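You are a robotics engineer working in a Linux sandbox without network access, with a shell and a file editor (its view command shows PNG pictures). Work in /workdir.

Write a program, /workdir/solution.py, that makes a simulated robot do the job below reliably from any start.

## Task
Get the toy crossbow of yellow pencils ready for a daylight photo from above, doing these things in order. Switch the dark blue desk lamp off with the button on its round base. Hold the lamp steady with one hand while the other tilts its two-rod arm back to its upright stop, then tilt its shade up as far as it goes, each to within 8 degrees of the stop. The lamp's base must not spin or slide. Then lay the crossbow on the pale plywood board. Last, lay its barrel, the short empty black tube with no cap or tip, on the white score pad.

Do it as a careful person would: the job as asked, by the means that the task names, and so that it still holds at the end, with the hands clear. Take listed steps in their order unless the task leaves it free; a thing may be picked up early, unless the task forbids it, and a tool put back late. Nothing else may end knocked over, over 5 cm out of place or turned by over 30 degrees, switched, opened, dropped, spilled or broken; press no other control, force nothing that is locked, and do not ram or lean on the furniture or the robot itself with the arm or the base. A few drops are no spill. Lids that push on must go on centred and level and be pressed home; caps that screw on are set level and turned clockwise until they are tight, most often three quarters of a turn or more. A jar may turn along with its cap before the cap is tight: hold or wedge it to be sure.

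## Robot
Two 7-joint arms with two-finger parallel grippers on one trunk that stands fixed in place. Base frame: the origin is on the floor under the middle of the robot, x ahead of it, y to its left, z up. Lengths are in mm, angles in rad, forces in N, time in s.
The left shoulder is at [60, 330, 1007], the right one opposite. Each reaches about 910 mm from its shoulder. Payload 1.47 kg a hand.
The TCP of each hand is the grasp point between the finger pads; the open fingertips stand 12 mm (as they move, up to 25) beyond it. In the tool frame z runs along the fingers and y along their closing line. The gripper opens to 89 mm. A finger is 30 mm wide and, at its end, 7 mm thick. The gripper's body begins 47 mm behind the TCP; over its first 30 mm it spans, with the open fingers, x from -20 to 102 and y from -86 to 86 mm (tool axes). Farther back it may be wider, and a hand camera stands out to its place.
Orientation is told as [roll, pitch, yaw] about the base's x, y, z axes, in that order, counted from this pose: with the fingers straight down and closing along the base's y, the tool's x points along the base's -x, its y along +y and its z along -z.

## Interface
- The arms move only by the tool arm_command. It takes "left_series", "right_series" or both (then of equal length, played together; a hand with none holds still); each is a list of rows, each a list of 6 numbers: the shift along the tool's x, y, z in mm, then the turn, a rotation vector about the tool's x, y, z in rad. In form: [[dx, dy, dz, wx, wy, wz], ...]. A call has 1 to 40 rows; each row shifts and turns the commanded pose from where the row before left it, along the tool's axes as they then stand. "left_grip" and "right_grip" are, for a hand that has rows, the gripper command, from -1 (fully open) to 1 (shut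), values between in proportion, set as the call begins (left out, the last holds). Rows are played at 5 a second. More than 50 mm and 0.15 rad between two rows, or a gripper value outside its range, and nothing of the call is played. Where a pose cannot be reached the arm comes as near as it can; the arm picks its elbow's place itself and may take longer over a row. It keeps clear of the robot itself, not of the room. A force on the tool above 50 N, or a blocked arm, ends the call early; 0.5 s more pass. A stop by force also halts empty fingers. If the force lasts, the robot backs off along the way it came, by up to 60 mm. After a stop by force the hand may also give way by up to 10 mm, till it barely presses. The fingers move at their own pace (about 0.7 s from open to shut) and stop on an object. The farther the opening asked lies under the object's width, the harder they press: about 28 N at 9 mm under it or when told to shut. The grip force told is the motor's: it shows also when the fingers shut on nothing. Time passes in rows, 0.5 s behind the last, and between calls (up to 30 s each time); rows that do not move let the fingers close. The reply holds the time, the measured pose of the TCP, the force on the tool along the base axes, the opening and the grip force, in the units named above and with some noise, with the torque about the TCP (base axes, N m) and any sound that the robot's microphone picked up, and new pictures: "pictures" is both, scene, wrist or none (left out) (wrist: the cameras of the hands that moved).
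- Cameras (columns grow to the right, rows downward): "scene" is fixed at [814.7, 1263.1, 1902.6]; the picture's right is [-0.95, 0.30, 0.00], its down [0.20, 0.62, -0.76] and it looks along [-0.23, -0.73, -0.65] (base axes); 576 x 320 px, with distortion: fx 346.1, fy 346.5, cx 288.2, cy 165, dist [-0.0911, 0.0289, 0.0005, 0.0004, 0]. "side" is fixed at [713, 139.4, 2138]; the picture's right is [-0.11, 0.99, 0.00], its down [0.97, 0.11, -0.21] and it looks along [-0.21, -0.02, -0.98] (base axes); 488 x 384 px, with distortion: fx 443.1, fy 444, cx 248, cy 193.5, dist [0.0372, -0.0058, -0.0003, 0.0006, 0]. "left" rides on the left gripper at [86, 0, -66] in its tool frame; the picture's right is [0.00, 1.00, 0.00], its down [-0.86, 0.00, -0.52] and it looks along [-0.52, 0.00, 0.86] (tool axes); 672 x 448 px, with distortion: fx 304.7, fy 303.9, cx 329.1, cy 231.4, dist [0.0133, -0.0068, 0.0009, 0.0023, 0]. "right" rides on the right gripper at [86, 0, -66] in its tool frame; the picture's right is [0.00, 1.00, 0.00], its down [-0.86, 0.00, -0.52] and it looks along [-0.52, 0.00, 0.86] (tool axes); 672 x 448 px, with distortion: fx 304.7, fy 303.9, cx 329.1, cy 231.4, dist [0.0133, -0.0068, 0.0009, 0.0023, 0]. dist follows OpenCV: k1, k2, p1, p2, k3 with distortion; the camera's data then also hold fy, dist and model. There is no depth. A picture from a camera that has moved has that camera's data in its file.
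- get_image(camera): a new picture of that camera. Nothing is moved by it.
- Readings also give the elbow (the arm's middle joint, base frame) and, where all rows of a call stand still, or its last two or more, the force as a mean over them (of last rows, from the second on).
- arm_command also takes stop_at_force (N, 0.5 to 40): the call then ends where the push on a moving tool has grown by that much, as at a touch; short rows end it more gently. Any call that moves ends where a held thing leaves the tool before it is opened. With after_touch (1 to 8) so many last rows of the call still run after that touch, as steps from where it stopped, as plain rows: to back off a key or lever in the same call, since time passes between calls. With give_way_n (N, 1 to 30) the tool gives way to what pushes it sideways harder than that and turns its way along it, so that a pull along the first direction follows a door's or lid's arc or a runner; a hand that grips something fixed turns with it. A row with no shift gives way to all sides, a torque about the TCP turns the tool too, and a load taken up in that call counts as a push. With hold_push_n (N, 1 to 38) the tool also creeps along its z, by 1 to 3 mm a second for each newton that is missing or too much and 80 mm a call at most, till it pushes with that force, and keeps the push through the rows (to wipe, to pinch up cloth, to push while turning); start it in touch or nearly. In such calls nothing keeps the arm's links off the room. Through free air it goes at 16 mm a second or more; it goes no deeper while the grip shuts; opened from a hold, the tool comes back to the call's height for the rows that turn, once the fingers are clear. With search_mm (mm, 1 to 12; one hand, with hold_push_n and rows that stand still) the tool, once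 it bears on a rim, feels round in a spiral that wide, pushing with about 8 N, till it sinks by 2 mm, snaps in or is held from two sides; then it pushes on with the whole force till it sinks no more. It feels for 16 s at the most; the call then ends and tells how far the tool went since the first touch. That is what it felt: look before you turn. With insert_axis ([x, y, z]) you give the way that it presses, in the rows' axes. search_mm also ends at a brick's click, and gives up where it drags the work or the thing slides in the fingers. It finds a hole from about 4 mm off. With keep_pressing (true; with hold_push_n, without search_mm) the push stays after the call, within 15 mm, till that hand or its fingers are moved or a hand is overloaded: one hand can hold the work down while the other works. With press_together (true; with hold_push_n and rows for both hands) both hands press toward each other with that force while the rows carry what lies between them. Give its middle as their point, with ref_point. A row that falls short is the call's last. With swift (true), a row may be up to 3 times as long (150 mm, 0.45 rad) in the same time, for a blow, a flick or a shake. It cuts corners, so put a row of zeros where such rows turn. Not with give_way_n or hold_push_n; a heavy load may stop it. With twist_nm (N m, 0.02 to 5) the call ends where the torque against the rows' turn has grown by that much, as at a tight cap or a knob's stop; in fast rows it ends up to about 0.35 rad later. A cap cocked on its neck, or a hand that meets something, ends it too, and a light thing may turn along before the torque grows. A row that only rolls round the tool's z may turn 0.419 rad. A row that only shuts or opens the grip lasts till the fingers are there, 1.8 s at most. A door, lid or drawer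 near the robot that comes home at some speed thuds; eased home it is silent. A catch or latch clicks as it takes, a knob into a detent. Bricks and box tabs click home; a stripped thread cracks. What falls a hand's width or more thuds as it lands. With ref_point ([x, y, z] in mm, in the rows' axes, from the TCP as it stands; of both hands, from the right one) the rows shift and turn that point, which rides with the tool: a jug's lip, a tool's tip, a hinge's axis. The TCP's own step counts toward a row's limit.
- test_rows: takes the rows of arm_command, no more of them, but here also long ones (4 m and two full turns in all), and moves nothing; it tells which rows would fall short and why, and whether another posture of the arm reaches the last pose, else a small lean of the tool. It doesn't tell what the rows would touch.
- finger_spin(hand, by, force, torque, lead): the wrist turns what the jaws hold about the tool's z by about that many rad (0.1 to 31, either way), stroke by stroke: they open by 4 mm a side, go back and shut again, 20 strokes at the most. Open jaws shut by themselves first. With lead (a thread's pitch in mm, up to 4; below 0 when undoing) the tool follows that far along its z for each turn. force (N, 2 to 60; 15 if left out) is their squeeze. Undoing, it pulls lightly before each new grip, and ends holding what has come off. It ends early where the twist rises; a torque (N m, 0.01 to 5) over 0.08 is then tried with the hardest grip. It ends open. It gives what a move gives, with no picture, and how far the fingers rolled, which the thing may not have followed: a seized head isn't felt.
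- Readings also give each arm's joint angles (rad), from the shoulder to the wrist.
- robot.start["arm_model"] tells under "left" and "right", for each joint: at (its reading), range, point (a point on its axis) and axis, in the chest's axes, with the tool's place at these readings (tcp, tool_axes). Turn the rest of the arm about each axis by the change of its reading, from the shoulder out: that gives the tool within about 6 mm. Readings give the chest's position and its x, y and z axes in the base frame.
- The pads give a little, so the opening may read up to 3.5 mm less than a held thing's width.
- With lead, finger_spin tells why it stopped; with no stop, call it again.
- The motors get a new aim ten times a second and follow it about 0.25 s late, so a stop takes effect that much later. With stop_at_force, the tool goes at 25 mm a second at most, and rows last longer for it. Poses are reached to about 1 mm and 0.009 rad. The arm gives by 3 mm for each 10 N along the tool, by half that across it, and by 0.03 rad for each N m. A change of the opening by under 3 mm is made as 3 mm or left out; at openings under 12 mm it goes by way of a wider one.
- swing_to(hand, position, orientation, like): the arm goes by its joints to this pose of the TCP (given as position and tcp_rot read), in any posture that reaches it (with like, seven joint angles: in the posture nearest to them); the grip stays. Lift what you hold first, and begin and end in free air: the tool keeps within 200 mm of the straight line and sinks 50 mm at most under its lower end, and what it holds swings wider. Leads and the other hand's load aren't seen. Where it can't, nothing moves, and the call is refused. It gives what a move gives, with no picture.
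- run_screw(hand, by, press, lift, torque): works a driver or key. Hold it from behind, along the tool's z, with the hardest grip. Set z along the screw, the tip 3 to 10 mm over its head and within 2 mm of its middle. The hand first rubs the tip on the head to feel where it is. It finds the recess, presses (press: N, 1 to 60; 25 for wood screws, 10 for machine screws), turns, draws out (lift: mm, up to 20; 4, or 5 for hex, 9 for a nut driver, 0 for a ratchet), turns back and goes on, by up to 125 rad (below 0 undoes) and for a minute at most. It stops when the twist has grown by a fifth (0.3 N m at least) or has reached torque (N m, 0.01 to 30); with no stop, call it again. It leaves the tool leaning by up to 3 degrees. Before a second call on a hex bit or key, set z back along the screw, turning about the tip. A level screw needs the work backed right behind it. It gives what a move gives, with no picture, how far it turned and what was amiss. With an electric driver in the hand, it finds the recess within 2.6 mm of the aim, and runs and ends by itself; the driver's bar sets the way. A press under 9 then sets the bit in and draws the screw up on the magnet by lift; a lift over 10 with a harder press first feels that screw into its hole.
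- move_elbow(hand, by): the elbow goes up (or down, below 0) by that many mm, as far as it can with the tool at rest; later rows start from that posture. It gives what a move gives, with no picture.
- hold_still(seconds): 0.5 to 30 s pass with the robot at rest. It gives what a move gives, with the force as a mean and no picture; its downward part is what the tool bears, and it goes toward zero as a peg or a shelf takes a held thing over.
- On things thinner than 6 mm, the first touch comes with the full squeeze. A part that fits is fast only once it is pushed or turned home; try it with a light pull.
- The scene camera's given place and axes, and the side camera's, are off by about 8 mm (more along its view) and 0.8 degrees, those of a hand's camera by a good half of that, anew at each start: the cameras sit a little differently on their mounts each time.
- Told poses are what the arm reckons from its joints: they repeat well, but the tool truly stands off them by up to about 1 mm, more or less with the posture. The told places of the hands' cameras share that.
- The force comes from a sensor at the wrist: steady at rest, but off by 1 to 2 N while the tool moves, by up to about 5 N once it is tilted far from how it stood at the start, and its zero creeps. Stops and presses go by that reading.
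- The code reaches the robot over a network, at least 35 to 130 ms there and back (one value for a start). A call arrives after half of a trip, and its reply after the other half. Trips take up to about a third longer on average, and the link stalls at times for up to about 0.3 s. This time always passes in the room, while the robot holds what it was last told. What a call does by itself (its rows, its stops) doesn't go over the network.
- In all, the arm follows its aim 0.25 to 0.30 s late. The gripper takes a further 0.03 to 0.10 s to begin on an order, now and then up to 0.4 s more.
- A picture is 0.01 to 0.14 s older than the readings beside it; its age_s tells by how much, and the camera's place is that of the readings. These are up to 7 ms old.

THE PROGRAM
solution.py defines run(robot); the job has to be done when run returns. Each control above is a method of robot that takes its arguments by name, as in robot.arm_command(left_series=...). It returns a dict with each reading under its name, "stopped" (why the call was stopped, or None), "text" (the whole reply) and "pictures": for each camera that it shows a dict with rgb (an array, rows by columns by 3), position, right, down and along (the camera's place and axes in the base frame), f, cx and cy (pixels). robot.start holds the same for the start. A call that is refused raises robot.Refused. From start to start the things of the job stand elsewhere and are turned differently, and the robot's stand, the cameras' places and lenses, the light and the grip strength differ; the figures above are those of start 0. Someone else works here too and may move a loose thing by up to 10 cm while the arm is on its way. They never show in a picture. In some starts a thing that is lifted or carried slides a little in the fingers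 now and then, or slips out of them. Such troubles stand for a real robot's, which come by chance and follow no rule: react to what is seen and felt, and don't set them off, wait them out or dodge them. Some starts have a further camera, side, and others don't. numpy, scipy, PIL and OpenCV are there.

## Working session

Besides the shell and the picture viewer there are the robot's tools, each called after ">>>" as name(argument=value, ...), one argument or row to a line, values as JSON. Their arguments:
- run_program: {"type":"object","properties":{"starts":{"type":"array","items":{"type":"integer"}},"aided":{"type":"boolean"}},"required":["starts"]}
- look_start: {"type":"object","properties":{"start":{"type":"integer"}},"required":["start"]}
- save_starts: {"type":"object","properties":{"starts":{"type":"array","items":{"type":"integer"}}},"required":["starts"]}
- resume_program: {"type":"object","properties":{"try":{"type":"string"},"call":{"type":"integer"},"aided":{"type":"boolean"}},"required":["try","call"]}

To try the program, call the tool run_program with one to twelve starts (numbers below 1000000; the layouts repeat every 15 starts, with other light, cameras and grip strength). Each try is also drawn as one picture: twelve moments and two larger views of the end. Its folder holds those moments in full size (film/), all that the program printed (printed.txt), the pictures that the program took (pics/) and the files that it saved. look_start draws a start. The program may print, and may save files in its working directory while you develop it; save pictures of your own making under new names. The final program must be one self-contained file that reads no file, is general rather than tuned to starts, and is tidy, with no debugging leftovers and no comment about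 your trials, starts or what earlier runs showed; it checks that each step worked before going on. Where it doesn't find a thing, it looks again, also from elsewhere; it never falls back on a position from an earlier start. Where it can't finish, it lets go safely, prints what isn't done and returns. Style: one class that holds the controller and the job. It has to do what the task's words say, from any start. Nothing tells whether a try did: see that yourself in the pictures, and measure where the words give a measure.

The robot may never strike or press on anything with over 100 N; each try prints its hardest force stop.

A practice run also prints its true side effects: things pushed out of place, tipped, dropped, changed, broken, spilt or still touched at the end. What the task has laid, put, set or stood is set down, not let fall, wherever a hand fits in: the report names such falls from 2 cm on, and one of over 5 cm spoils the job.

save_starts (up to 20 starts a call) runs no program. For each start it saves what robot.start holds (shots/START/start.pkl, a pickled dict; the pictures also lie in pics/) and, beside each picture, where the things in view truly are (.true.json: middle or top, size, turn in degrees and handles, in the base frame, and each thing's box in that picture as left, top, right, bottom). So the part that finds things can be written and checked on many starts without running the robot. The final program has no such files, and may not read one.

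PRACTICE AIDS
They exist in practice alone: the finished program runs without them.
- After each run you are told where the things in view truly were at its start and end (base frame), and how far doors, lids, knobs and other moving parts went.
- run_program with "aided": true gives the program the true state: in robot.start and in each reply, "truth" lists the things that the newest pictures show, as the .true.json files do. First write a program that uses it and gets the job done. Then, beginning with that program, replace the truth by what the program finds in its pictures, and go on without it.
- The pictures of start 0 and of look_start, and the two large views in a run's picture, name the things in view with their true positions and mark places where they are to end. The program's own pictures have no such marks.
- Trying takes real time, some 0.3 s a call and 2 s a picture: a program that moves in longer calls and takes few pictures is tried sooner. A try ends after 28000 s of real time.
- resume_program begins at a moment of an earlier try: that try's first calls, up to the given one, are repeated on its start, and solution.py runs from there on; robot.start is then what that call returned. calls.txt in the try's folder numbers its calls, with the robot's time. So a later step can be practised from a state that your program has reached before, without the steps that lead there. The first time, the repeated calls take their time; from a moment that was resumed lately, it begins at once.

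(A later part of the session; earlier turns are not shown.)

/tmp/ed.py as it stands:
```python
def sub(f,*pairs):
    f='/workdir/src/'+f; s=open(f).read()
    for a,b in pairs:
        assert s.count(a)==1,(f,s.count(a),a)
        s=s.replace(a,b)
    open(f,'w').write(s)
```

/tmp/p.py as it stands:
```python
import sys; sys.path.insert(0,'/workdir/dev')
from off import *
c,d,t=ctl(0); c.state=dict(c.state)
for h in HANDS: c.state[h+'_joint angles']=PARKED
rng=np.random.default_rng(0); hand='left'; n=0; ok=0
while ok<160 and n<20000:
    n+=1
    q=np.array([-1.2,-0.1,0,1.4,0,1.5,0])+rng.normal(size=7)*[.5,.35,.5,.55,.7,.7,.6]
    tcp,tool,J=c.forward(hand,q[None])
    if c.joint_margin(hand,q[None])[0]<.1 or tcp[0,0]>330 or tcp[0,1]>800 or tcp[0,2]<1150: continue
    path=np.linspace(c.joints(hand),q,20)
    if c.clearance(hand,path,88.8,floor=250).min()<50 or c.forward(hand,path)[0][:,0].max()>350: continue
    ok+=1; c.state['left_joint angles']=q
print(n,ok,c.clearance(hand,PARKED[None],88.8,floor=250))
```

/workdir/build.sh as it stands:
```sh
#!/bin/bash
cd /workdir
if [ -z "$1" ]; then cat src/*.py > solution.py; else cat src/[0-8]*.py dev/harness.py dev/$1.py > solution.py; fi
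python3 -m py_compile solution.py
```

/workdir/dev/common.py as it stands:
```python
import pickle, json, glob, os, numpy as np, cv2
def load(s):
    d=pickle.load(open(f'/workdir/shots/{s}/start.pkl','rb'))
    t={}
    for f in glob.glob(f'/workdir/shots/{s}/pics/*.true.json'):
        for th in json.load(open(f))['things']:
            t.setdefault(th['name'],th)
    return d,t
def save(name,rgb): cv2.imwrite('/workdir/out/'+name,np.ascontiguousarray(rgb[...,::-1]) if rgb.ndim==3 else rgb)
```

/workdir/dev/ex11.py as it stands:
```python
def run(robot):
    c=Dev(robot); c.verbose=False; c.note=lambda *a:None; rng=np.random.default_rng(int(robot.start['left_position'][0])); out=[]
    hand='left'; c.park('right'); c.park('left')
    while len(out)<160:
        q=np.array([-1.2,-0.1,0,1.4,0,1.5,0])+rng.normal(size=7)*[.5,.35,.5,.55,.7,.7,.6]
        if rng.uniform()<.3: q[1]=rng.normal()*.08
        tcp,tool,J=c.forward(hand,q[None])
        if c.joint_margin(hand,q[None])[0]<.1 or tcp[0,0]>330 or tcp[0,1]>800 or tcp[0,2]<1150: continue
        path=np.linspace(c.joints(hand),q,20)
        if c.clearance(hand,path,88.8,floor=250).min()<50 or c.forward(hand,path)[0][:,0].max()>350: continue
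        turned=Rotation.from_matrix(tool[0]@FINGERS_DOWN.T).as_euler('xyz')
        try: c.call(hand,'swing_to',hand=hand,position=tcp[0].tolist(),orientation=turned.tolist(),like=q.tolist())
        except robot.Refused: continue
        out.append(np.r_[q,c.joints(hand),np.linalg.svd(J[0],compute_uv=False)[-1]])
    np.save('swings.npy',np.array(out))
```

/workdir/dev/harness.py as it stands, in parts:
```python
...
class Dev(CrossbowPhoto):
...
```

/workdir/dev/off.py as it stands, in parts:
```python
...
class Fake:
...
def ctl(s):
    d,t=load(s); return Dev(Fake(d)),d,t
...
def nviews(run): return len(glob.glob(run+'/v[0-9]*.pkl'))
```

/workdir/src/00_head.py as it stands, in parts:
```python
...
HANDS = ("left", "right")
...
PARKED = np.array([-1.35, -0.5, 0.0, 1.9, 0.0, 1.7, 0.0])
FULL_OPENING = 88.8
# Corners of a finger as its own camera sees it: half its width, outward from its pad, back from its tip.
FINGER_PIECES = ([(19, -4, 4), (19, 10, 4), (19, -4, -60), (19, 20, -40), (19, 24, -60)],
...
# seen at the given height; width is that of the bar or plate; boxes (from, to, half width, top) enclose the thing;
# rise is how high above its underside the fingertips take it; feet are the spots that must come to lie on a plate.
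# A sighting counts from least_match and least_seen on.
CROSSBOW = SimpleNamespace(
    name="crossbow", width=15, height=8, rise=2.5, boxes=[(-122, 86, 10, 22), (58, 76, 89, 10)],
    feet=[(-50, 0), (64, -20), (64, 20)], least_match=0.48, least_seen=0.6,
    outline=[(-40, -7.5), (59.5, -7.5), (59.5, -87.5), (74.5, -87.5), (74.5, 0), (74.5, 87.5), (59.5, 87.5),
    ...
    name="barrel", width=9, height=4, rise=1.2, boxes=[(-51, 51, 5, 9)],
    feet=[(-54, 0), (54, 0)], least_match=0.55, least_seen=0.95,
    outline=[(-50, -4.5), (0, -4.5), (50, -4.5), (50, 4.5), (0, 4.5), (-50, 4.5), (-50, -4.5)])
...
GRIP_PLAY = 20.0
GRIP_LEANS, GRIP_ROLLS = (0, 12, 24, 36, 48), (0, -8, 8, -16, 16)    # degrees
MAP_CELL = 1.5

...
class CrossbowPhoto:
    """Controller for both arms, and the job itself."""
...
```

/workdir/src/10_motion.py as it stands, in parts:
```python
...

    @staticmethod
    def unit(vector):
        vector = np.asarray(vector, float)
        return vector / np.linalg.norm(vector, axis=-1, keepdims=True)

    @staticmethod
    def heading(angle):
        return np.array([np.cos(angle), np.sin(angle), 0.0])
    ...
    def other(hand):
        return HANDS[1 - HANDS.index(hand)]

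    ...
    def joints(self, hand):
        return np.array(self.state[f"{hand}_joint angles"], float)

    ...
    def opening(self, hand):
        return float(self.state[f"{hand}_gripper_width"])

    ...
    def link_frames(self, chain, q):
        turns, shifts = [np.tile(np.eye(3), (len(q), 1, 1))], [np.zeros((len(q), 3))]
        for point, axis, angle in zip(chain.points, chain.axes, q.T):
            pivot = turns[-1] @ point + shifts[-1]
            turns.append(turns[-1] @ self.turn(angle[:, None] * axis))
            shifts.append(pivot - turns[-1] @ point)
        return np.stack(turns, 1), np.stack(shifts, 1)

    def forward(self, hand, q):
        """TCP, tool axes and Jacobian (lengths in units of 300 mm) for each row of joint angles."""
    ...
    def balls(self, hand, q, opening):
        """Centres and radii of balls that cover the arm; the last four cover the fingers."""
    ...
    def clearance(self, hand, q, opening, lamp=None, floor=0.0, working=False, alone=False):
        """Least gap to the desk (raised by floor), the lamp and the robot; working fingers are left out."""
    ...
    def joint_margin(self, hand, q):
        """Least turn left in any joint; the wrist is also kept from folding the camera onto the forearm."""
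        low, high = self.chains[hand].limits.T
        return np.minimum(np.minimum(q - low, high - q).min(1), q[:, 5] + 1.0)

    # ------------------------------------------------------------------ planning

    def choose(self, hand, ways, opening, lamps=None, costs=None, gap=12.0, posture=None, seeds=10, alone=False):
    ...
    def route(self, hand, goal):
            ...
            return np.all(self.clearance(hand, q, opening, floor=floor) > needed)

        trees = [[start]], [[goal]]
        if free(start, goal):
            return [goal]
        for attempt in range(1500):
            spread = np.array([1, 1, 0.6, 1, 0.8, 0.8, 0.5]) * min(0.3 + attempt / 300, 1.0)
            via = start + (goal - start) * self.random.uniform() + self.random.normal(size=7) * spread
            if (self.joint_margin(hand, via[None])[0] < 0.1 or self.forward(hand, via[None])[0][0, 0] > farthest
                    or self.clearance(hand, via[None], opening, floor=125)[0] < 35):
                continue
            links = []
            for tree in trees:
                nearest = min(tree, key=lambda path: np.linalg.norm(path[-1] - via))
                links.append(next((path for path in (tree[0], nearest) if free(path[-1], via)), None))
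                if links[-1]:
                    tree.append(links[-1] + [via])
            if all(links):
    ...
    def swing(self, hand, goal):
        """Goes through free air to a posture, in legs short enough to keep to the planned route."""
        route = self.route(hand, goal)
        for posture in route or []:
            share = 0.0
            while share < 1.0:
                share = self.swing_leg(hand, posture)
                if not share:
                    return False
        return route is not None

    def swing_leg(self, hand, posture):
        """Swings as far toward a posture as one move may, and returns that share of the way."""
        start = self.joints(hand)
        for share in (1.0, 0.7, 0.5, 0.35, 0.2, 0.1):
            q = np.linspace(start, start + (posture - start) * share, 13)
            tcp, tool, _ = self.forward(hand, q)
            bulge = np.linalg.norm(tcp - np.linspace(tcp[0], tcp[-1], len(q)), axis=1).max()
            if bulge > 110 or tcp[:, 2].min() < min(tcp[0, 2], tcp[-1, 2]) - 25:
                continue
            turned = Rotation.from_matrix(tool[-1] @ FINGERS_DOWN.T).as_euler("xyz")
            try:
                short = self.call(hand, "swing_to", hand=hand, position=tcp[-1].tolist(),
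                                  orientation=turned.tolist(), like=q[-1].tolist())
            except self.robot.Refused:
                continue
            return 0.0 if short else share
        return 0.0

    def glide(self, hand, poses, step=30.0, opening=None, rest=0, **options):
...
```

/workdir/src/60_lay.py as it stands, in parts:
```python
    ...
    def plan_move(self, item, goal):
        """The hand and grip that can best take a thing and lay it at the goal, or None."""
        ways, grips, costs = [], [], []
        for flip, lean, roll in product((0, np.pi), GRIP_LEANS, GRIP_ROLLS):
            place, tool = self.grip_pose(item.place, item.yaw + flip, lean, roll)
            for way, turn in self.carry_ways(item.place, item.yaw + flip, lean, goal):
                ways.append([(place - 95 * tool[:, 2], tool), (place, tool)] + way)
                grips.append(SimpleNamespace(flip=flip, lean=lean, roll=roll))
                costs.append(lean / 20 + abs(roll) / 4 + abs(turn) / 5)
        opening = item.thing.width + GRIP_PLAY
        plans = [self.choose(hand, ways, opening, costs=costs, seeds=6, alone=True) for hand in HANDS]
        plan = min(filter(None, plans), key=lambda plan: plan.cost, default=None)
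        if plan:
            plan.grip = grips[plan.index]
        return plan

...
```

```bash
cd /workdir && ps aux --sort=-%cpu | head -4 | cut -c1-160; sed -i 's/floor=250/floor=60/g' /tmp/p.py dev/ex11.py && python3 - <<'E'
s=open('/workdir/dev/ex11.py').read()
s=s.replace("    while len(out)<160:\n","    for _ in range(1500):\n        if len(out)>=160: break\n")
open('/workdir/dev/ex11.py','w').write(s)
E
timeout 100 python3 /tmp/p.py; cat dev/ex11.py
```

```text
USER       PID %CPU %MEM    VSZ   RSS TTY      STAT START   TIME COMMAND
root      6668  0.3  0.0      0     0 ?        I    12:28   2:05 [kdamond.0]
root         1  0.3  0.3  66432 13660 ?        S<Ll 05:32   3:26 /process_api --firecracker-init --addr 0.0.0.0:2024 --max-ws-buffer-size 32768 --block-local-co
463 160 [111.9]

def run(robot):
    c=Dev(robot); c.verbose=False; c.note=lambda *a:None; rng=np.random.default_rng(int(robot.start['left_position'][0])); out=[]
    hand='left'; c.park('right'); c.park('left')
    for _ in range(1500):
        if len(out)>=160: break
        q=np.array([-1.2,-0.1,0,1.4,0,1.5,0])+rng.normal(size=7)*[.5,.35,.5,.55,.7,.7,.6]
        if rng.uniform()<.3: q[1]=rng.normal()*.08
        tcp,tool,J=c.forward(hand,q[None])
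        if c.joint_margin(hand,q[None])[0]<.1 or tcp[0,0]>330 or tcp[0,1]>800 or tcp[0,2]<1150: continue
        path=np.linspace(c.joints(hand),q,20)
        if c.clearance(hand,path,88.8,floor=60).min()<50 or c.forward(hand,path)[0][:,0].max()>350: continue
        turned=Rotation.from_matrix(tool[0]@FINGERS_DOWN.T).as_euler('xyz')
        try: c.call(hand,'swing_to',hand=hand,position=tcp[0].tolist(),orientation=turned.tolist(),like=q.tolist())
        except robot.Refused: continue
        out.append(np.r_[q,c.joints(hand),np.linalg.svd(J[0],compute_uv=False)[-1]])
    np.save('swings.npy',np.array(out))
```

```bash
cd /workdir && ./build.sh ex11
```

```text
(no output)
```

>>> run_program(
  starts=[0,3],
  aided=true,
)

```text
start 0: the program ran to its end; ended at 390 s after 170 calls; force stops 0; side effects: none; picture: runs/032_start0/film.png
truly, at the start (base frame, mm): lamp button middle [660.0, 160.0, 779.0], slid to -0.0 (shut 0.0, open 3.0); desk lamp middle [650.0, 230.0, 863.0], turned -90.0 degrees; lamp arm middle [644.0, 230.0, 1061.0], turned to 15.3 degrees (shut -25.0, open 35.0); lamp head middle [461.0, 231.0, 1161.0], turned to 0.0 degrees (shut -50.0, open 25.0); pencil crossbow middle [628.0, 547.0, 760.0], turned -90.0 degrees; plywood board middle [302.0, 378.0, 756.0], turned -119.0 degrees; pen barrel middle [331.0, -5.0, 754.0], turned 180.0 degrees; score pad middle [338.0, 144.0, 753.0], turned -167.0 degrees
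truly, at the end (base frame, mm): lamp button middle [660.0, 160.0, 779.0], slid to -0.0 (shut 0.0, open 3.0); desk lamp middle [650.0, 230.0, 863.0], turned -90.0 degrees; lamp arm middle [644.0, 230.0, 1061.0], turned to 15.3 degrees (shut -25.0, open 35.0); lamp head middle [461.0, 231.0, 1161.0], turned to 0.0 degrees (shut -50.0, open 25.0); pencil crossbow middle [628.0, 547.0, 760.0], turned -90.0 degrees; plywood board middle [302.0, 378.0, 756.0], turned -119.0 degrees; pen barrel middle [331.0, -5.0, 754.0], turned 180.0 degrees; score pad middle [338.0, 144.0, 753.0], turned -167.0 degrees
truly, parts that move: lamp button slides from 0 (shut) to 3 (open) mm: -0 at the start, -0 to -0 on the way, -0 at the end; lamp arm turns from -25 (shut) to 35 (open) degrees: 15.3 at the start, 15.3 to 15.3 on the way, 15.3 at the end; lamp head turns from -50 (shut) to 25 (open) degrees: 0 at the start, 0 to 0 on the way, 0 at the end

start 3: the program ran to its end; ended at 366 s after 151 calls; force stops 0; side effects: none; picture: runs/032_start3/film.png
truly, at the start (base frame, mm): lamp button middle [660.0, 260.0, 779.0], slid to -0.0 (shut 0.0, open 3.0); desk lamp middle [650.0, 330.0, 863.0], turned -90.0 degrees; lamp arm middle [644.0, 330.0, 1061.0], turned to 15.3 degrees (shut -25.0, open 35.0); lamp head middle [461.0, 331.0, 1161.0], turned to 0.0 degrees (shut -50.0, open 25.0); pencil crossbow middle [628.0, 647.0, 760.0], turned -90.0 degrees; plywood board middle [401.0, 695.0, 756.0], turned 102.0 degrees; pen barrel middle [486.0, 113.0, 754.0], turned -150.0 degrees; score pad middle [394.0, 465.0, 753.0], turned -117.0 degrees
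truly, at the end (base frame, mm): lamp button middle [660.0, 260.0, 779.0], slid to -0.0 (shut 0.0, open 3.0); desk lamp middle [650.0, 330.0, 863.0], turned -90.0 degrees; lamp arm middle [644.0, 330.0, 1061.0], turned to 15.3 degrees (shut -25.0, open 35.0); lamp head middle [461.0, 331.0, 1161.0], turned to 0.0 degrees (shut -50.0, open 25.0); pencil crossbow middle [628.0, 647.0, 760.0], turned -90.0 degrees; plywood board middle [401.0, 695.0, 756.0], turned 102.0 degrees; pen barrel middle [486.0, 113.0, 754.0], turned -150.0 degrees; score pad middle [394.0, 465.0, 753.0], turned -117.0 degrees
truly, parts that move: lamp button slides from 0 (shut) to 3 (open) mm: -0 at the start, -0 to -0 on the way, -0 at the end; lamp arm turns from -25 (shut) to 35 (open) degrees: 15.3 at the start, 15.3 to 15.3 on the way, 15.3 at the end; lamp head turns from -50 (shut) to 25 (open) degrees: 0 at the start, 0 to 0 on the way, 0 at the end
```

```bash
cd /workdir; cp /tmp/final_keep.py solution.py; python3 - <<'E'
import glob,numpy as np
np.set_printoptions(precision=2,suppress=True,linewidth=200)
A=np.vstack([np.load(f) for f in glob.glob('runs/032_*/swings.npy')]); q,r,ag=A[:,:7],A[:,7:14],A[:,14]
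d=np.abs(r-q).max(1); print(len(d),np.percentile(d,[50,90,99]))
for i in np.argsort(-d)[:28]: print('%.2f'%d[i],q[i],(r-q)[i],'ag %.3f'%ag[i])
for lo,hi in ((0,.02),(.02,.05),(.05,.1),(.1,.15),(.15,.2),(.2,.3),(.3,2)):
    m=(np.abs(q[:,1])>=lo)&(np.abs(q[:,1])<hi); print('q1',lo,hi,m.sum(),np.percentile(d[m],[50,90,100]))
E
```

```text
305 [0.05 0.19 0.79]
2.52 [-1.41 -0.55  0.09  1.82  0.28  0.56  0.34] [ 2.28  0.15 -1.07 -1.02  1.63 -1.84 -2.52] ag 0.364
1.95 [-1.12 -0.77  0.48  2.1  -1.18  0.95  0.98] [-1.51 -0.45 -0.05 -0.55 -1.07 -1.95  1.74] ag 0.407
1.30 [-1.2  -0.4   0.31  1.31 -0.31  1.1  -0.21] [ 1.3   0.   -0.63 -0.05 -0.73  0.29  0.3 ] ag 0.257
0.80 [-1.78  0.45 -1.78  1.52 -0.42  0.91  0.83] [ 0.8  -0.46 -0.37 -0.06 -0.64  0.29  0.29] ag 0.207
0.68 [-0.88 -0.32 -0.93  1.3  -0.59  1.    0.2 ] [ 0.58 -0.35  0.03 -0.06 -0.68  0.34  0.22] ag 0.188
0.67 [-2.27 -0.03  0.44  0.77 -0.53  1.61 -0.47] [ 0.67  0.01 -0.63 -0.02 -0.04  0.02  0.01] ag 0.096
0.56 [-1.61  0.02  0.29  0.87  0.43  1.97  0.78] [ 0.54 -0.01 -0.56  0.01  0.01 -0.   -0.01] ag 0.156
0.50 [-0.47 -0.96 -0.84  1.7   0.07  0.84 -0.21] [-0.3   0.26 -0.02 -0.03  0.5   0.1  -0.31] ag 0.342
0.48 [-1.17  0.07 -0.01  0.62  0.32  2.25  0.2 ] [ 0.4   0.01 -0.48 -0.    0.07  0.01 -0.03] ag 0.082
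0.44 [-1.66 -0.03 -0.57  1.26 -0.05  2.65  0.34] [-0.44  0.01  0.43 -0.01 -0.    0.   -0.02] ag 0.292
0.38 [-1.67  0.03  0.94  1.2   0.6   2.7   0.05] [ 0.36 -0.01 -0.38 -0.    0.    0.01 -0.01] ag 0.214
0.35 [-0.75  0.04 -0.09  1.03 -0.42  1.97  0.14] [ 0.33  0.   -0.35 -0.    0.01 -0.   -0.01] ag 0.215
0.33 [-2.52 -0.04 -0.27  1.36  0.52  1.27  0.75] [ 0.33 -0.01 -0.31  0.   -0.03 -0.01  0.01] ag 0.273
0.33 [-1.51 -0.01 -0.5   0.77 -1.32  1.85  0.77] [-0.33 -0.    0.32  0.    0.01 -0.   -0.  ] ag 0.113
0.31 [-1.71 -0.01  0.84  1.37  0.13  2.51  1.41] [ 0.31 -0.   -0.31  0.   -0.   -0.   -0.  ] ag 0.267
0.31 [-1.52  0.06  0.67  0.33  0.17  1.79  0.12] [ 0.24  0.01 -0.31 -0.03  0.07  0.02 -0.01] ag 0.010
0.31 [-1.57 -0.01  0.06  0.7  -0.37  1.84 -0.6 ] [ 0.31 -0.01 -0.3   0.01 -0.01 -0.01  0.  ] ag 0.098
0.31 [-1.13 -0.02 -0.57  0.18 -0.29  1.11 -0.95] [-0.31  0.    0.2  -0.    0.11 -0.   -0.02] ag 0.012
0.30 [-1.15 -0.03 -0.36  1.56  1.28  1.99 -0.11] [-0.3   0.01  0.29 -0.01  0.    0.01 -0.  ] ag 0.348
0.29 [-1.59  0.08  0.14  0.84  0.33  2.22 -0.98] [ 0.25  0.   -0.29 -0.01  0.03  0.01 -0.02] ag 0.160
0.29 [-0.85 -0.05 -0.09  0.91 -1.79  0.75  1.03] [-0.29  0.    0.26 -0.    0.04 -0.02 -0.  ] ag 0.208
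0.27 [-2.11 -0.04  0.13  0.71  0.74  1.85 -0.3 ] [-0.27 -0.02  0.24  0.03  0.03 -0.01 -0.02] ag 0.111
0.25 [-0.89 -0.03 -0.21  0.93 -0.94  2.46  0.37] [ 0.25  0.   -0.24 -0.01 -0.01  0.01  0.  ] ag 0.212
0.23 [-1.31  0.    0.07  1.22  0.13  2.42  1.2 ] [ 0.23 -0.   -0.23  0.   -0.   -0.    0.  ] ag 0.313
0.23 [-2.32 -0.04 -0.    0.61  0.42  2.42 -0.24] [ 0.23 -0.   -0.21  0.   -0.01 -0.    0.  ] ag 0.080
0.22 [-1.78  0.02  0.18  1.31 -0.06  1.75  0.7 ] [ 0.22  0.   -0.22 -0.    0.    0.   -0.01] ag 0.281
0.22 [-1.25  0.03  0.08  0.17 -0.74  2.22 -0.17] [-0.15 -0.    0.22 -0.   -0.07  0.01  0.01] ag 0.050
0.20 [-0.36  0.07 -0.26  2.03 -1.09  2.59 -0.2 ] [-0.2   0.    0.2  -0.   -0.    0.01  0.01] ag 0.541
q1 0 0.02 21 [0.17 0.31 0.33]
q1 0.02 0.05 40 [0.1  0.35 0.67]
q1 0.05 0.1 39 [0.05 0.19 0.48]
q1 0.1 0.15 29 [0.07 0.12 0.18]
q1 0.15 0.2 31 [0.03 0.1  0.12]
q1 0.2 0.3 39 [0.03 0.08 0.16]
q1 0.3 2 106 [0.03 0.1  2.52]
```

```bash
cd /workdir/dev && cat > t25.py <<'E'
from off import *
c,d0,t=ctl(0); c.state=dict(c.state); c.state['right_joint angles']=PARKED
A=np.vstack([np.load(f) for f in sorted(glob.glob('/workdir/runs/032_*/swings.npy'))]); q,r,ag=A[:,:7],A[:,7:14],A[:,14]
d=np.abs(r-q).max(1); ch=c.chains['left']
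def feats(q):
    T,S=c.link_frames(ch,q); P=np.einsum('njab,jb->nja',T[:,:7],ch.points)+S[:,:7]; tcp,tool,_=c.forward('left',q)
    rad=lambda p:np.linalg.norm(p[:,:2]-ch.points[0,:2],axis=1)
    cen,radii=c.balls('left',q,88.8)
    own=(np.linalg.norm(cen[:,12:,None]-cen[:,None,:8],axis=-1)-radii[12:,None]-radii[:8]).min((1,2))
    return np.c_[rad(P[:,4]),rad(P[:,5]),rad(P[:,6]),rad(tcp),own,c.clearance('left',q,88.8)]
F=feats(q); print(ch.points-ch.points[0]); print('r4 r5 r6 rtcp own clear')
dev=[]
for i in range(len(q)):
    s=r[i-1] if i and i!=160 else PARKED
    a=c.balls('left',np.linspace(s,q[i],15),88.8)[0]; b=c.balls('left',np.linspace(s,r[i],15),88.8)[0]
    dev.append(np.linalg.norm(a-b,axis=-1).max())
dev=np.array(dev)
for i in np.argsort(-dev)[:22]: print('dq %.2f dev %4.0f'%(d[i],dev[i]),q[i],F[i].round())
print('dev pct',np.percentile(dev,[50,90,95,99]))
for k,n in enumerate('r4 r5 r6 rtcp own clear'.split()):
    o=np.argsort(F[:,k])[:14]; print(n,[(int(F[i,k]),int(dev[i])) for i in o])
E
timeout 200 python3 t25.py
```

```text
[[   0.      0.      0.  ]
 [  -0.     -0.      0.  ]
 [  -0.01    0.04  293.02]
 [  52.5     0.    292.95]
 [ -25.05    0.04  635.53]
 [ -25.05    0.04  635.53]
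 [-100.98    0.02  732.53]]
r4 r5 r6 rtcp own clear
dq 1.95 dev  436 [-1.12 -0.77  0.48  2.1  -1.18  0.95  0.98] [212. 212. 305. 383. 173.  54.]
dq 2.52 dev  408 [-1.41 -0.55  0.09  1.82  0.28  0.56  0.34] [196. 196. 309. 454. 173. 124.]
dq 0.80 dev  140 [-1.78  0.45 -1.78  1.52 -0.42  0.91  0.83] [393. 393. 500. 584. 173. 172.]
dq 0.68 dev  132 [-0.88 -0.32 -0.93  1.3  -0.59  1.    0.2 ] [296. 296. 416. 547. 173. 172.]
dq 1.30 dev  110 [-1.2  -0.4   0.31  1.31 -0.31  1.1  -0.21] [178. 178. 289. 415. 173. 141.]
dq 0.50 dev   87 [-0.47 -0.96 -0.84  1.7   0.07  0.84 -0.21] [319. 319. 387. 454. 173. 129.]
dq 0.67 dev   49 [-2.27 -0.03  0.44  0.77 -0.53  1.61 -0.47] [218. 218. 333. 438. 173. 172.]
dq 0.56 dev   40 [-1.61  0.02  0.29  0.87  0.43  1.97  0.78] [275. 275. 371. 416. 173. 172.]
dq 0.44 dev   33 [-1.66 -0.03 -0.57  1.26 -0.05  2.65  0.34] [344. 344. 334. 232.  78.  98.]
dq 0.48 dev   29 [-1.17  0.07 -0.01  0.62  0.32  2.25  0.2 ] [232. 232. 323. 354. 162. 172.]
dq 0.38 dev   27 [-1.67  0.03  0.94  1.2   0.6   2.7   0.05] [353. 353. 336. 240.  78.  98.]
dq 0.33 dev   25 [-2.52 -0.04 -0.27  1.36  0.52  1.27  0.75] [353. 353. 468. 550. 173. 172.]
dq 0.33 dev   25 [-1.51 -0.01 -0.5   0.77 -1.32  1.85  0.77] [230. 230. 304. 376. 173. 172.]
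dq 0.35 dev   25 [-0.75  0.04 -0.09  1.03 -0.42  1.97  0.14] [328. 328. 411. 430. 173. 172.]
dq 0.31 dev   23 [-1.71 -0.01  0.84  1.37  0.13  2.51  1.41] [369. 369. 362. 264.  78.  98.]
dq 0.31 dev   23 [-1.57 -0.01  0.06  0.7  -0.37  1.84 -0.6 ] [208. 208. 323. 410. 173. 172.]
dq 0.31 dev   23 [-1.13 -0.02 -0.57  0.18 -0.29  1.11 -0.95] [ 27.  27.  96. 239. 173. 158.]
dq 0.30 dev   23 [-1.15 -0.03 -0.36  1.56  1.28  1.99 -0.11] [385. 385. 431. 432. 173. 172.]
dq 0.29 dev   22 [-0.85 -0.05 -0.09  0.91 -1.79  0.75  1.03] [249. 249. 341. 425. 173. 172.]
dq 0.22 dev   21 [-1.25  0.03  0.08  0.17 -0.74  2.22 -0.17] [ 55.  55. 167. 269. 173. 172.]
dq 0.27 dev   20 [-2.11 -0.04  0.13  0.71  0.74  1.85 -0.3 ] [194. 194. 300. 388. 173. 172.]
dq 0.25 dev   19 [-0.89 -0.03 -0.21  0.93 -0.94  2.46  0.37] [266. 266. 305. 289. 142. 162.]
dev pct [  4.4   15.14  23.2  131.31]
r4 [(4, 3), (8, 5), (12, 14), (15, 2), (20, 7), (24, 4), (25, 3), (26, 22), (29, 6), (33, 2), (34, 10), (35, 7), (38, 2), (43, 0)]
r5 [(4, 3), (8, 5), (12, 14), (15, 2), (20, 7), (24, 4), (25, 3), (26, 22), (29, 6), (33, 2), (34, 10), (35, 7), (38, 2), (43, 0)]
r6 [(23, 10), (46, 7), (52, 10), (54, 6), (57, 4), (64, 0), (67, 1), (68, 15), (73, 0), (85, 10), (87, 3), (91, 11), (96, 22), (96, 1)]
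rtcp [(58, 1), (64, 0), (90, 10), (103, 3), (118, 3), (118, 2), (129, 6), (134, 4), (135, 4), (137, 4), (139, 3), (147, 15), (147, 10), (148, 4)]
own [(34, 8), (35, 4), (40, 1), (44, 1), (45, 10), (61, 2), (63, 1), (66, 4), (66, 3), (69, 3), (71, 1), (71, 2), (76, 7), (77, 0)]
clear [(53, 6), (53, 5), (54, 15), (54, 8), (54, 436), (55, 4), (55, 10), (55, 4), (60, 1), (64, 1), (65, 2), (65, 10), (65, 0), (69, 0)]
```

```bash
cd /workdir/dev && cat >> t25.py <<'E'
print('----')
T,S=c.link_frames(ch,q); P=np.einsum('njab,jb->nja',T[:,:7],ch.points)+S[:,:7]; AX=np.einsum('njab,jb->nja',T[:,:7],ch.axes); tcp,tool,J=c.forward('left',q)
null=np.linalg.svd(J)[2][:,-1]
sw=c.unit(P[:,4]-P[:,0]); ang=np.degrees(np.arccos((sw*tool[:,:,2]).sum(1)))
sf=c.unit(P[:,6]-P[:,0]); angf=np.degrees(np.arccos((sf*tool[:,:,2]).sum(1)))
for i in np.argsort(-dev)[:8]: print('dev %4.0f'%dev[i],q[i],'null',null[i],'ang %.0f %.0f'%(ang[i],angf[i]))
for k in range(7):
    o=np.argsort(np.abs(null[:,k]))[:12]; print('null',k,[(round(float(abs(null[i,k])),3),int(dev[i])) for i in o])
m=(np.abs(ang-90)<15); print(sorted([(int(ang[i]),round(float(q[i,4]),1),int(dev[i])) for i in np.nonzero(m)[0]]))
E
timeout 200 python3 t25.py | sed -n '/----/,$p'
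```

```text
----
dev  436 [-1.12 -0.77  0.48  2.1  -1.18  0.95  0.98] null [ 0.67  0.25 -0.24 -0.04 -0.44  0.45  0.19] ang 86 76
dev  408 [-1.41 -0.55  0.09  1.82  0.28  0.56  0.34] null [ 0.59  0.02 -0.36  0.03 -0.6  -0.08  0.39] ang 80 72
dev  140 [-1.78  0.45 -1.78  1.52 -0.42  0.91  0.83] null [ 0.2  -0.45  0.2  -0.05 -0.72  0.18  0.4 ] ang 92 83
dev  132 [-0.88 -0.32 -0.93  1.3  -0.59  1.    0.2 ] null [ 0.67 -0.26 -0.25 -0.05 -0.56  0.18  0.25] ang 89 81
dev  110 [-1.2  -0.4   0.31  1.31 -0.31  1.1  -0.21] null [ 0.74  0.1  -0.35 -0.02 -0.5   0.09  0.25] ang 98 89
dev   87 [-0.47 -0.96 -0.84  1.7   0.07  0.84 -0.21] null [ 0.37 -0.34  0.07  0.01 -0.73 -0.03  0.46] ang 94 85
dev   49 [-2.27 -0.03  0.44  0.77 -0.53  1.61 -0.47] null [-0.74 -0.01  0.67  0.    0.07 -0.02 -0.02] ang 111 101
dev   40 [-1.61  0.02  0.29  0.87  0.43  1.97  0.78] null [-0.69  0.    0.72  0.   -0.03 -0.01  0.01] ang 135 124
null 0 [(0.014, 1), (0.058, 3), (0.093, 3), (0.113, 9), (0.146, 0), (0.155, 1), (0.202, 139), (0.212, 1), (0.237, 6), (0.249, 12), (0.264, 2), (0.273, 8)]
null 1 [(0.0, 8), (0.0, 17), (0.0, 15), (0.0, 6), (0.0, 14), (0.0, 1), (0.0, 7), (0.0, 11), (0.0, 23), (0.001, 12), (0.001, 7), (0.001, 2)]
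null 2 [(0.0, 1), (0.01, 9), (0.016, 8), (0.022, 5), (0.025, 11), (0.032, 4), (0.032, 7), (0.038, 2), (0.04, 3), (0.04, 16), (0.043, 2), (0.05, 3)]
null 3 [(0.0, 14), (0.0, 1), (0.0, 3), (0.0, 1), (0.0, 17), (0.0, 15), (0.0, 6), (0.0, 14), (0.0, 6), (0.0, 24), (0.0, 33), (0.0, 16)]
null 4 [(0.0, 6), (0.0, 15), (0.0, 2), (0.0, 5), (0.0, 33), (0.0, 17), (0.001, 14), (0.001, 7), (0.001, 12), (0.002, 8), (0.003, 23), (0.003, 4)]
null 5 [(0.0, 14), (0.0, 14), (0.0, 15), (0.0, 17), (0.0, 6), (0.0, 6), (0.0, 3), (0.001, 1), (0.001, 3), (0.001, 13), (0.001, 12), (0.001, 7)]
null 6 [(0.0, 15), (0.0, 6), (0.0, 14), (0.001, 17), (0.001, 24), (0.002, 14), (0.002, 7), (0.003, 6), (0.003, 3), (0.004, 12), (0.004, 23), (0.005, 22)]
[(76, 0.4, 3), (80, -1.5, 3), (80, 0.3, 407), (81, -0.6, 1), (81, 0.5, 2), (82, -0.5, 3), (82, 0.7, 1), (82, 0.9, 15), (84, -1.3, 1), (84, -0.7, 0), (84, -0.6, 7), (86, -1.2, 436), (86, -0.5, 1), (86, -0.1, 2), (88, -0.7, 2), (88, -0.6, 132), (88, -0.4, 2), (88, 0.0, 10), (89, -1.4, 0), (89, -0.7, 0), (89, -0.1, 3), (90, -1.5, 7), (91, -0.5, 2), (91, -0.4, 139), (93, -0.4, 2), (94, -0.1, 12), (94, 0.1, 86), (94, 0.5, 1), (95, 0.0, 4), (96, -0.0, 2), (97, -0.6, 4), (98, -1.1, 8), (98, -0.8, 7), (98, -0.3, 109), (98, 0.3, 6), (99, -0.0, 6), (100, -0.1, 4), (101, -1.0, 4), (101, -0.0, 3), (103, 1.1, 13)]
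```

```bash
cd /workdir && python3 - <<'E'
import glob,re,numpy as np
d=[]
for f in sorted(glob.glob('runs/*/log.txt')):
    for l in open(f):
        m=re.search(r'p=\[([-\d., ]+)\].*dq=([\d.]+)',l)
        if m: d.append((eval(m.group(1))[2],float(m.group(2))))
d=np.array(d)
for lo,hi in ((0,1000),(1000,1150),(1150,1280),(1280,2000)):
    m=(d[:,0]>=lo)&(d[:,0]<hi); print(lo,hi,m.sum(),np.percentile(d[m,1],[50,99,100]).round(2))
import sys; sys.path.insert(0,'/tmp')
from ed import sub
sub('10_motion.py',
 ('''        """Goes through free air to a posture, in legs short enough to keep to the planned route."""
        route = self.route(hand, goal)
        for posture in route or []:
            share = 0.0
            while share < 1.0:
                share = self.swing_leg(hand, posture)
                if not share:
                    return False
        return route is not None
''','''        """Goes through free air to a posture, leg by leg; where a leg ends off the route, it plans a new one."""
        route = self.route(hand, goal)
        for _ in range(60):
            asked = self.swing_leg(hand, route[0]) if route else None
            if asked is None:
                break
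            if np.allclose(asked, route[0]):
                route.pop(0)
            if not route:
                return True
            if np.abs(asked - self.joints(hand)).max() > 0.25:
                route = self.route(hand, goal)
        return False
'''),
 ('''        """Swings as far toward a posture as one move may, and returns that share of the way."""
        start = self.joints(hand)
        for share in (1.0, 0.7, 0.5, 0.35, 0.2, 0.1):
            q = np.linspace(start, start + (posture - start) * share, 13)
''','''        """Swings as far toward a posture as one move may, and returns the posture asked for, or None."""
        start = self.joints(hand)
        stops = [start + (posture - start) * share for share in (0.7, 0.5, 0.35, 0.2, 0.1)]
        for stop in [posture] + sorted(stops, key=self.ambiguous):
            q = np.linspace(start, stop, 13)
'''),
 ('like=q[-1].tolist())','like=stop.tolist())'),
 ('''            return 0.0 if short else share
        return 0.0
''','''            return None if short else stop
        return None
'''),
 ('''            if (self.joint_margin(hand, via[None])[0] < 0.1 or self.forward(hand, via[None])[0][0, 0] > farthest
''','''            if (self.ambiguous(via) or self.joint_margin(hand, via[None])[0] < 0.1
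                    or self.forward(hand, via[None])[0][0, 0] > farthest
'''),
 ('''    # ------------------------------------------------------------------ planning
''','''    @staticmethod
    def ambiguous(posture):
        """Whether the upper arm stands so upright that the first and the third joint can stand in for each other."""
        return abs(posture[1]) < 0.12

    # ------------------------------------------------------------------ planning
'''))
sub('00_head.py',
 ('GRIP_LEANS, GRIP_ROLLS = (0, 12, 24, 36, 48), (0, -8, 8, -16, 16)    # degrees\n',''),
 ('''    feet=[(-50, 0), (64, -20), (64, 20)], least_match''','''    rolls=(0, -8, 8, -16, 16), feet=[(-50, 0), (64, -20), (64, 20)], least_match'''),
 ('''    feet=[(-54, 0), (54, 0)], least_match''','''    rolls=(0, -8, 8), feet=[(-54, 0), (54, 0)], least_match'''),
 ('''# rise is how high above its underside the fingertips take it; feet are the spots that must come to lie on a plate.
# A sighting counts from least_match and least_seen on.
''','''# rise is how high above its underside the fingertips take it, and rolls are the sideways tilts (degrees) at which
# they still can; feet must come to lie on a plate. A sighting counts from least_match and least_seen on.
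'''))
sub('60_lay.py',('product((0, np.pi), GRIP_LEANS, GRIP_ROLLS)','product((0, np.pi), (0, 12, 24, 36, 48), item.thing.rolls)'))
E
./build.sh && diff final_v1.py solution.py; awk 'length>120' solution.py; grep -n "while " solution.py
```

```text
0 1000 1354 [0.02 0.24 0.38]
1000 1150 863 [0.02 0.17 0.24]
1150 1280 866 [0.04 0.13 0.15]
1280 2000 281 [0.04 2.18 2.92]
57,58c57,58
< # rise is how high above its underside the fingertips take it; feet are the spots that must come to lie on a plate.
< # A sighting counts from least_match and least_seen on.
---
> # rise is how high above its underside the fingertips take it, and rolls are the sideways tilts (degrees) at which
> # they still can; feet must come to lie on a plate. A sighting counts from least_match and least_seen on.
61c61
<     feet=[(-50, 0), (64, -20), (64, 20)], least_match=0.48, least_seen=0.6,
---
>     rolls=(0, -8, 8, -16, 16), feet=[(-50, 0), (64, -20), (64, 20)], least_match=0.48, least_seen=0.6,
66c66
<     feet=[(-54, 0), (54, 0)], least_match=0.55, least_seen=0.95,
---
>     rolls=(0, -8, 8), feet=[(-54, 0), (54, 0)], least_match=0.55, least_seen=0.95,
244c244
<     def clearance(self, hand, q, opening, lamp=None, floor=0.0, working=False):
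---
>     def clearance(self, hand, q, opening, lamp=None, floor=0.0, working=False, alone=False):
252c252
<         beside, beside_radii = self.balls(other, self.joints(other)[None], self.opening(other))
---
>         beside, beside_radii = self.balls(other, (PARKED if alone else self.joints(other))[None], self.opening(other))
262a263,267
>     @staticmethod
>     def ambiguous(posture):
>         """Whether the upper arm stands so upright that the first and the third joint can stand in for each other."""
>         return abs(posture[1]) < 0.12
> 
265c270
<     def choose(self, hand, ways, opening, lamps=None, costs=None, gap=12.0, posture=None, seeds=10):
---
>     def choose(self, hand, ways, opening, lamps=None, costs=None, gap=12.0, posture=None, seeds=10, alone=False):
268a274
>         alone counts on the other arm being parked by then.
286c292,293
<             least = np.minimum(least, self.clearance(hand, q, opening, lamps and lamps[step], working=step > 0))
---
>             room = self.clearance(hand, q, opening, lamps and lamps[step], working=step > 0, alone=alone)
>             least = np.minimum(least, room)
320c327,328
<             if (self.joint_margin(hand, via[None])[0] < 0.1 or self.forward(hand, via[None])[0][0, 0] > farthest
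---
>             if (self.ambiguous(via) or self.joint_margin(hand, via[None])[0] < 0.1
>                     or self.forward(hand, via[None])[0][0, 0] > farthest
344c352
<         """Goes through free air to a posture, in legs short enough to keep to the planned route."""
---
>         """Goes through free air to a posture, leg by leg; where a leg ends off the route, it plans a new one."""
346,352c354,364
<         for posture in route or []:
<             share = 0.0
<             while share < 1.0:
<                 share = self.swing_leg(hand, posture)
<                 if not share:
<                     return False
<         return route is not None
---
>         for _ in range(60):
>             asked = self.swing_leg(hand, route[0]) if route else None
>             if asked is None:
>                 break
>             if np.allclose(asked, route[0]):
>                 route.pop(0)
>             if not route:
>                 return True
>             if np.abs(asked - self.joints(hand)).max() > 0.25:
>                 route = self.route(hand, goal)
>         return False
355c367
<         """Swings as far toward a posture as one move may, and returns that share of the way."""
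---
>         """Swings as far toward a posture as one move may, and returns the posture asked for, or None."""
357,358c369,371
<         for share in (1.0, 0.7, 0.5, 0.35, 0.2, 0.1):
<             q = np.linspace(start, start + (posture - start) * share, 13)
---
>         stops = [start + (posture - start) * share for share in (0.7, 0.5, 0.35, 0.2, 0.1)]
>         for stop in [posture] + sorted(stops, key=self.ambiguous):
>             q = np.linspace(start, stop, 13)
366c379
<                                   orientation=turned.tolist(), like=q[-1].tolist())
---
>                                   orientation=turned.tolist(), like=stop.tolist())
369,370c382,383
<             return 0.0 if short else share
<         return 0.0
---
>             return None if short else stop
>         return None
1148c1161
<         for flip, lean, roll in product((0, np.pi), (0, 12, 24, 36, 48), (0, -8, 8, -16, 16)):
---
>         for flip, lean, roll in product((0, np.pi), (0, 12, 24, 36, 48), item.thing.rolls):
1154c1167,1168
<         plans = [self.choose(hand, ways, item.thing.width + GRIP_PLAY, costs=costs, seeds=6) for hand in HANDS]
---
>         opening = item.thing.width + GRIP_PLAY
>         plans = [self.choose(hand, ways, opening, costs=costs, seeds=6, alone=True) for hand in HANDS]
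1176a1191,1199
>     def close_on(self, hand, thing, grip):
>         """Shuts the fingers, which touch down beside a thing. Rolled ones get deep enough only once nearly shut."""
>         if grip.roll:
>             self.set_opening(hand, thing.width + 4)
>             self.touch(hand, -6 * UP)
>         else:
>             self.shift(hand, UP * thing.rise, step=3)
>         self.set_opening(hand, 0.0)
> 
1202,1203c1225
<             self.shift(hand, UP * thing.rise, step=3)
<             self.set_opening(hand, 0.0)
---
>             self.close_on(hand, thing, grip)
862:            while 0 < len(views) < 4 and self.press_button(hand) and self.swing(hand, posture):
950:        """One hand holds the base while the other tilts the arm and then the shade; pictures tell the outcome."""
1320:            while steps:
```

```bash
cd /workdir/dev && cat >> t25.py <<'E'
print('====')
for i in np.argsort(-dev)[:8]: print('dev %4.0f'%dev[i],tcp[i].round(),'wrist',P[i,4].round(),'toolz',tool[i,:,2])
for lo,hi in ((1150,1280),(1280,1400),(1400,1550),(1550,2000)):
    m=(tcp[:,2]>=lo)&(tcp[:,2]<hi); print(lo,hi,m.sum(),np.percentile(dev[m],[50,90,100]))
for lo,hi in ((1000,1300),(1300,1400),(1400,1500),(1500,1600),(1600,2000)):
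    m=(P[:,4,2]>=lo)&(P[:,4,2]<hi); print('wrist',lo,hi,m.sum(),np.percentile(dev[m],[50,90,100]))
E
timeout 200 python3 t25.py | sed -n '/====/,$p'; sed -n '/def route/,/return None/p' ../src/10_motion.py
```

```text
====
dev  436 [ 323.  608. 1406.] wrist [ 270.  356. 1381.] toolz [-0.09  1.    0.05]
dev  408 [ 203.  760. 1473.] wrist [ 125.  515. 1460.] toolz [ 0.36  0.9  -0.24]
dev  140 [-497.  152. 1324.] wrist [-333.  340. 1392.] toolz [-0.4  -0.81 -0.43]
dev  132 [-253.  779. 1454.] wrist [-124.  562. 1512.] toolz [-0.52  0.7  -0.49]
dev  110 [ 316.  656. 1535.] wrist [ 213.  421. 1562.] toolz [ 0.27  0.89 -0.37]
dev   87 [ -48.  771. 1438.] wrist [-174.  547. 1413.] toolz [ 0.65  0.75 -0.13]
dev   49 [-163.  707. 1512.] wrist [  12.  542. 1606.] toolz [-0.65  0.46 -0.6 ]
dev   40 [ 261.  694. 1379.] wrist [ 125.  597. 1576.] toolz [ 0.43  0.13 -0.89]
1150 1280 93 [ 3.89 12.71 33.17]
1280 1400 85 [  4.15  18.06 139.89]
1400 1550 65 [  5.33  22.43 436.24]
1550 2000 62 [ 3.85 13.67 24.61]
wrist 1000 1300 9 [ 3.54 13.33 15.28]
wrist 1300 1400 37 [  3.12   9.84 436.24]
wrist 1400 1500 84 [  4.74  15.25 407.99]
wrist 1500 1600 105 [  3.44  13.05 132.21]
wrist 1600 2000 70 [ 6.3  18.   49.03]
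    def route(self, hand, goal):
        """Postures between which straight joint moves stay clear of everything, or None."""
        start, opening = self.joints(hand), self.opening(hand)
        ends = np.array([start, goal])
        lowest = self.balls(hand, ends, opening)
        floor = np.clip((lowest[0][:, 2:, 2] - lowest[1][2:]).min() - self.desk - 35, 0, 70)
        gaps = np.minimum(self.clearance(hand, ends, opening, floor=floor) - 3, 30)
        farthest = max(self.forward(hand, ends)[0][:, 0].max() + 40, 520)

        def free(a, b):
            q = np.linspace(a, b, int(np.abs(b - a).max() / 0.04) + 2)
            needed = np.full(len(q), 30.0)
            for end, gap in zip(ends, gaps):
                needed = np.minimum(needed, gap + 40 * np.maximum(np.abs(q - end).max(1) - 0.1, 0))
            return np.all(self.clearance(hand, q, opening, floor=floor) > needed)

        trees = [[start]], [[goal]]
        if free(start, goal):
            return [goal]
        for attempt in range(1500):
            spread = np.array([1, 1, 0.6, 1, 0.8, 0.8, 0.5]) * min(0.3 + attempt / 300, 1.0)
            via = start + (goal - start) * self.random.uniform() + self.random.normal(size=7) * spread
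            if (self.ambiguous(via) or self.joint_margin(hand, via[None])[0] < 0.1
                    or self.forward(hand, via[None])[0][0, 0] > farthest
                    or self.clearance(hand, via[None], opening, floor=125)[0] < 35):
                continue
            links = []
            for tree in trees:
                nearest = min(tree, key=lambda path: np.linalg.norm(path[-1] - via))
                links.append(next((path for path in (tree[0], nearest) if free(path[-1], via)), None))
                if links[-1]:
                    tree.append(links[-1] + [via])
            if all(links):
                return links[0][1:] + [via] + links[1][::-1]
        return None
```

```bash
cd /workdir && python3 - <<'E'
import sys; sys.path.insert(0,'/tmp')
from ed import sub
sub('10_motion.py',
 ('''            if (self.ambiguous(via) or self.joint_margin(hand, via[None])[0] < 0.1
                    or self.forward(hand, via[None])[0][0, 0] > farthest
                    or self.clearance(hand, via[None], opening, floor=125)[0] < 35):
''','''            ahead, _, height = self.forward(hand, via[None])[0][0]
            if (ahead > farthest or height > SWING_CEILING + max(attempt - 300, 0) or self.ambiguous(via)
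                    or self.joint_margin(hand, via[None])[0] < 0.1
                    or self.clearance(hand, via[None], opening, floor=125)[0] < 35):
'''),
 ('for attempt in range(1500):','for attempt in range(2000):'))
sub('00_head.py',('FULL_OPENING = 88.8\n','SWING_CEILING = 1270.0    # routes keep under this if they can: higher up, a swing may end in another posture\nFULL_OPENING = 88.8\n'))
E
./build.sh; cd dev && cat > t26.py <<'E'
from off import *
import re,importlib.util
spec=importlib.util.spec_from_file_location('old','/workdir/final_v1.py'); old=importlib.util.module_from_spec(spec); spec.loader.exec_module(old)
Dev.note=lambda *a:None
def job(run):
    res=[]; n=nviews(run); V=[pickle.load(open(f'{run}/v{k:03d}.pkl','rb')) for k in range(n)]
    c=Dev(Fake(V[0]['state'])); last={}
    for r in V:
        h=r['camera']
        if h not in HANDS or not r['lamp']: continue
        c.state=dict(r['state']); c.desk=r['desk']; c.lamp=SimpleNamespace(**r['lamp']); goal=c.joints(h)
        for start in [PARKED]+([last[h]] if h in last else []):
            c.state[h+'_joint angles']=start; row=[]
            if c.clearance(h,np.array([start,goal]),c.opening(h)).min()<0: continue
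            for f in (old.CrossbowPhoto.route,CrossbowPhoto.route):
                c.random=np.random.default_rng(len(res)); t0=time.process_time(); w=f(c,h,goal)
                z=c.forward(h,np.array(w[:-1]))[0][:,2] if w and len(w)>1 else np.zeros(0)
                row+=[w is not None,len(z),(z>1280).sum(),time.process_time()-t0]
            res.append(row)
        last[h]=goal
    return res
if __name__=='__main__':
    from multiprocessing import Pool
    runs=[r for p in ('012','013','015','016') for r in sorted(glob.glob(f'/workdir/runs/{p}_*')) if nviews(r)>10][:16]
    with Pool(2) as P: R=np.array([x for r in P.map(job,runs) for x in r],float)
    print(len(runs),len(R))
    for n,k in (('old',0),('new',4)): print(n,'found',R[:,k].sum(),'vias',R[:,k+1].sum(),'high',R[:,k+2].sum(),'time',np.percentile(R[:,k+3],[50,90,99,100]))
E
OMP_NUM_THREADS=1 timeout 560 python3 t26.py
```

```text
16 950
old found 950.0 vias 68.0 high 23.0 time [0.01 0.01 0.14 0.42]
new found 950.0 vias 74.0 high 0.0 time [0.01 0.01 0.22 0.66]
```

```bash
cd /workdir && ./build.sh ex7 && python3 -c "
for s in (828741,462606,252601,30010,353943,522549,613830,642473,680240,728842,730697,783199,827606,246329,459237,52473,639466,764308,887123,155694,112787,366980,855220,243899): print(s,s%15,end='; ')"
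```

```text
828741 6; 462606 6; 252601 1; 30010 10; 353943 3; 522549 9; 613830 0; 642473 8; 680240 5; 728842 7; 730697 2; 783199 4; 827606 11; 246329 14; 459237 12; 52473 3; 639466 1; 764308 13; 887123 8; 155694 9; 112787 2; 366980 5; 855220 10; 243899 14; 
```

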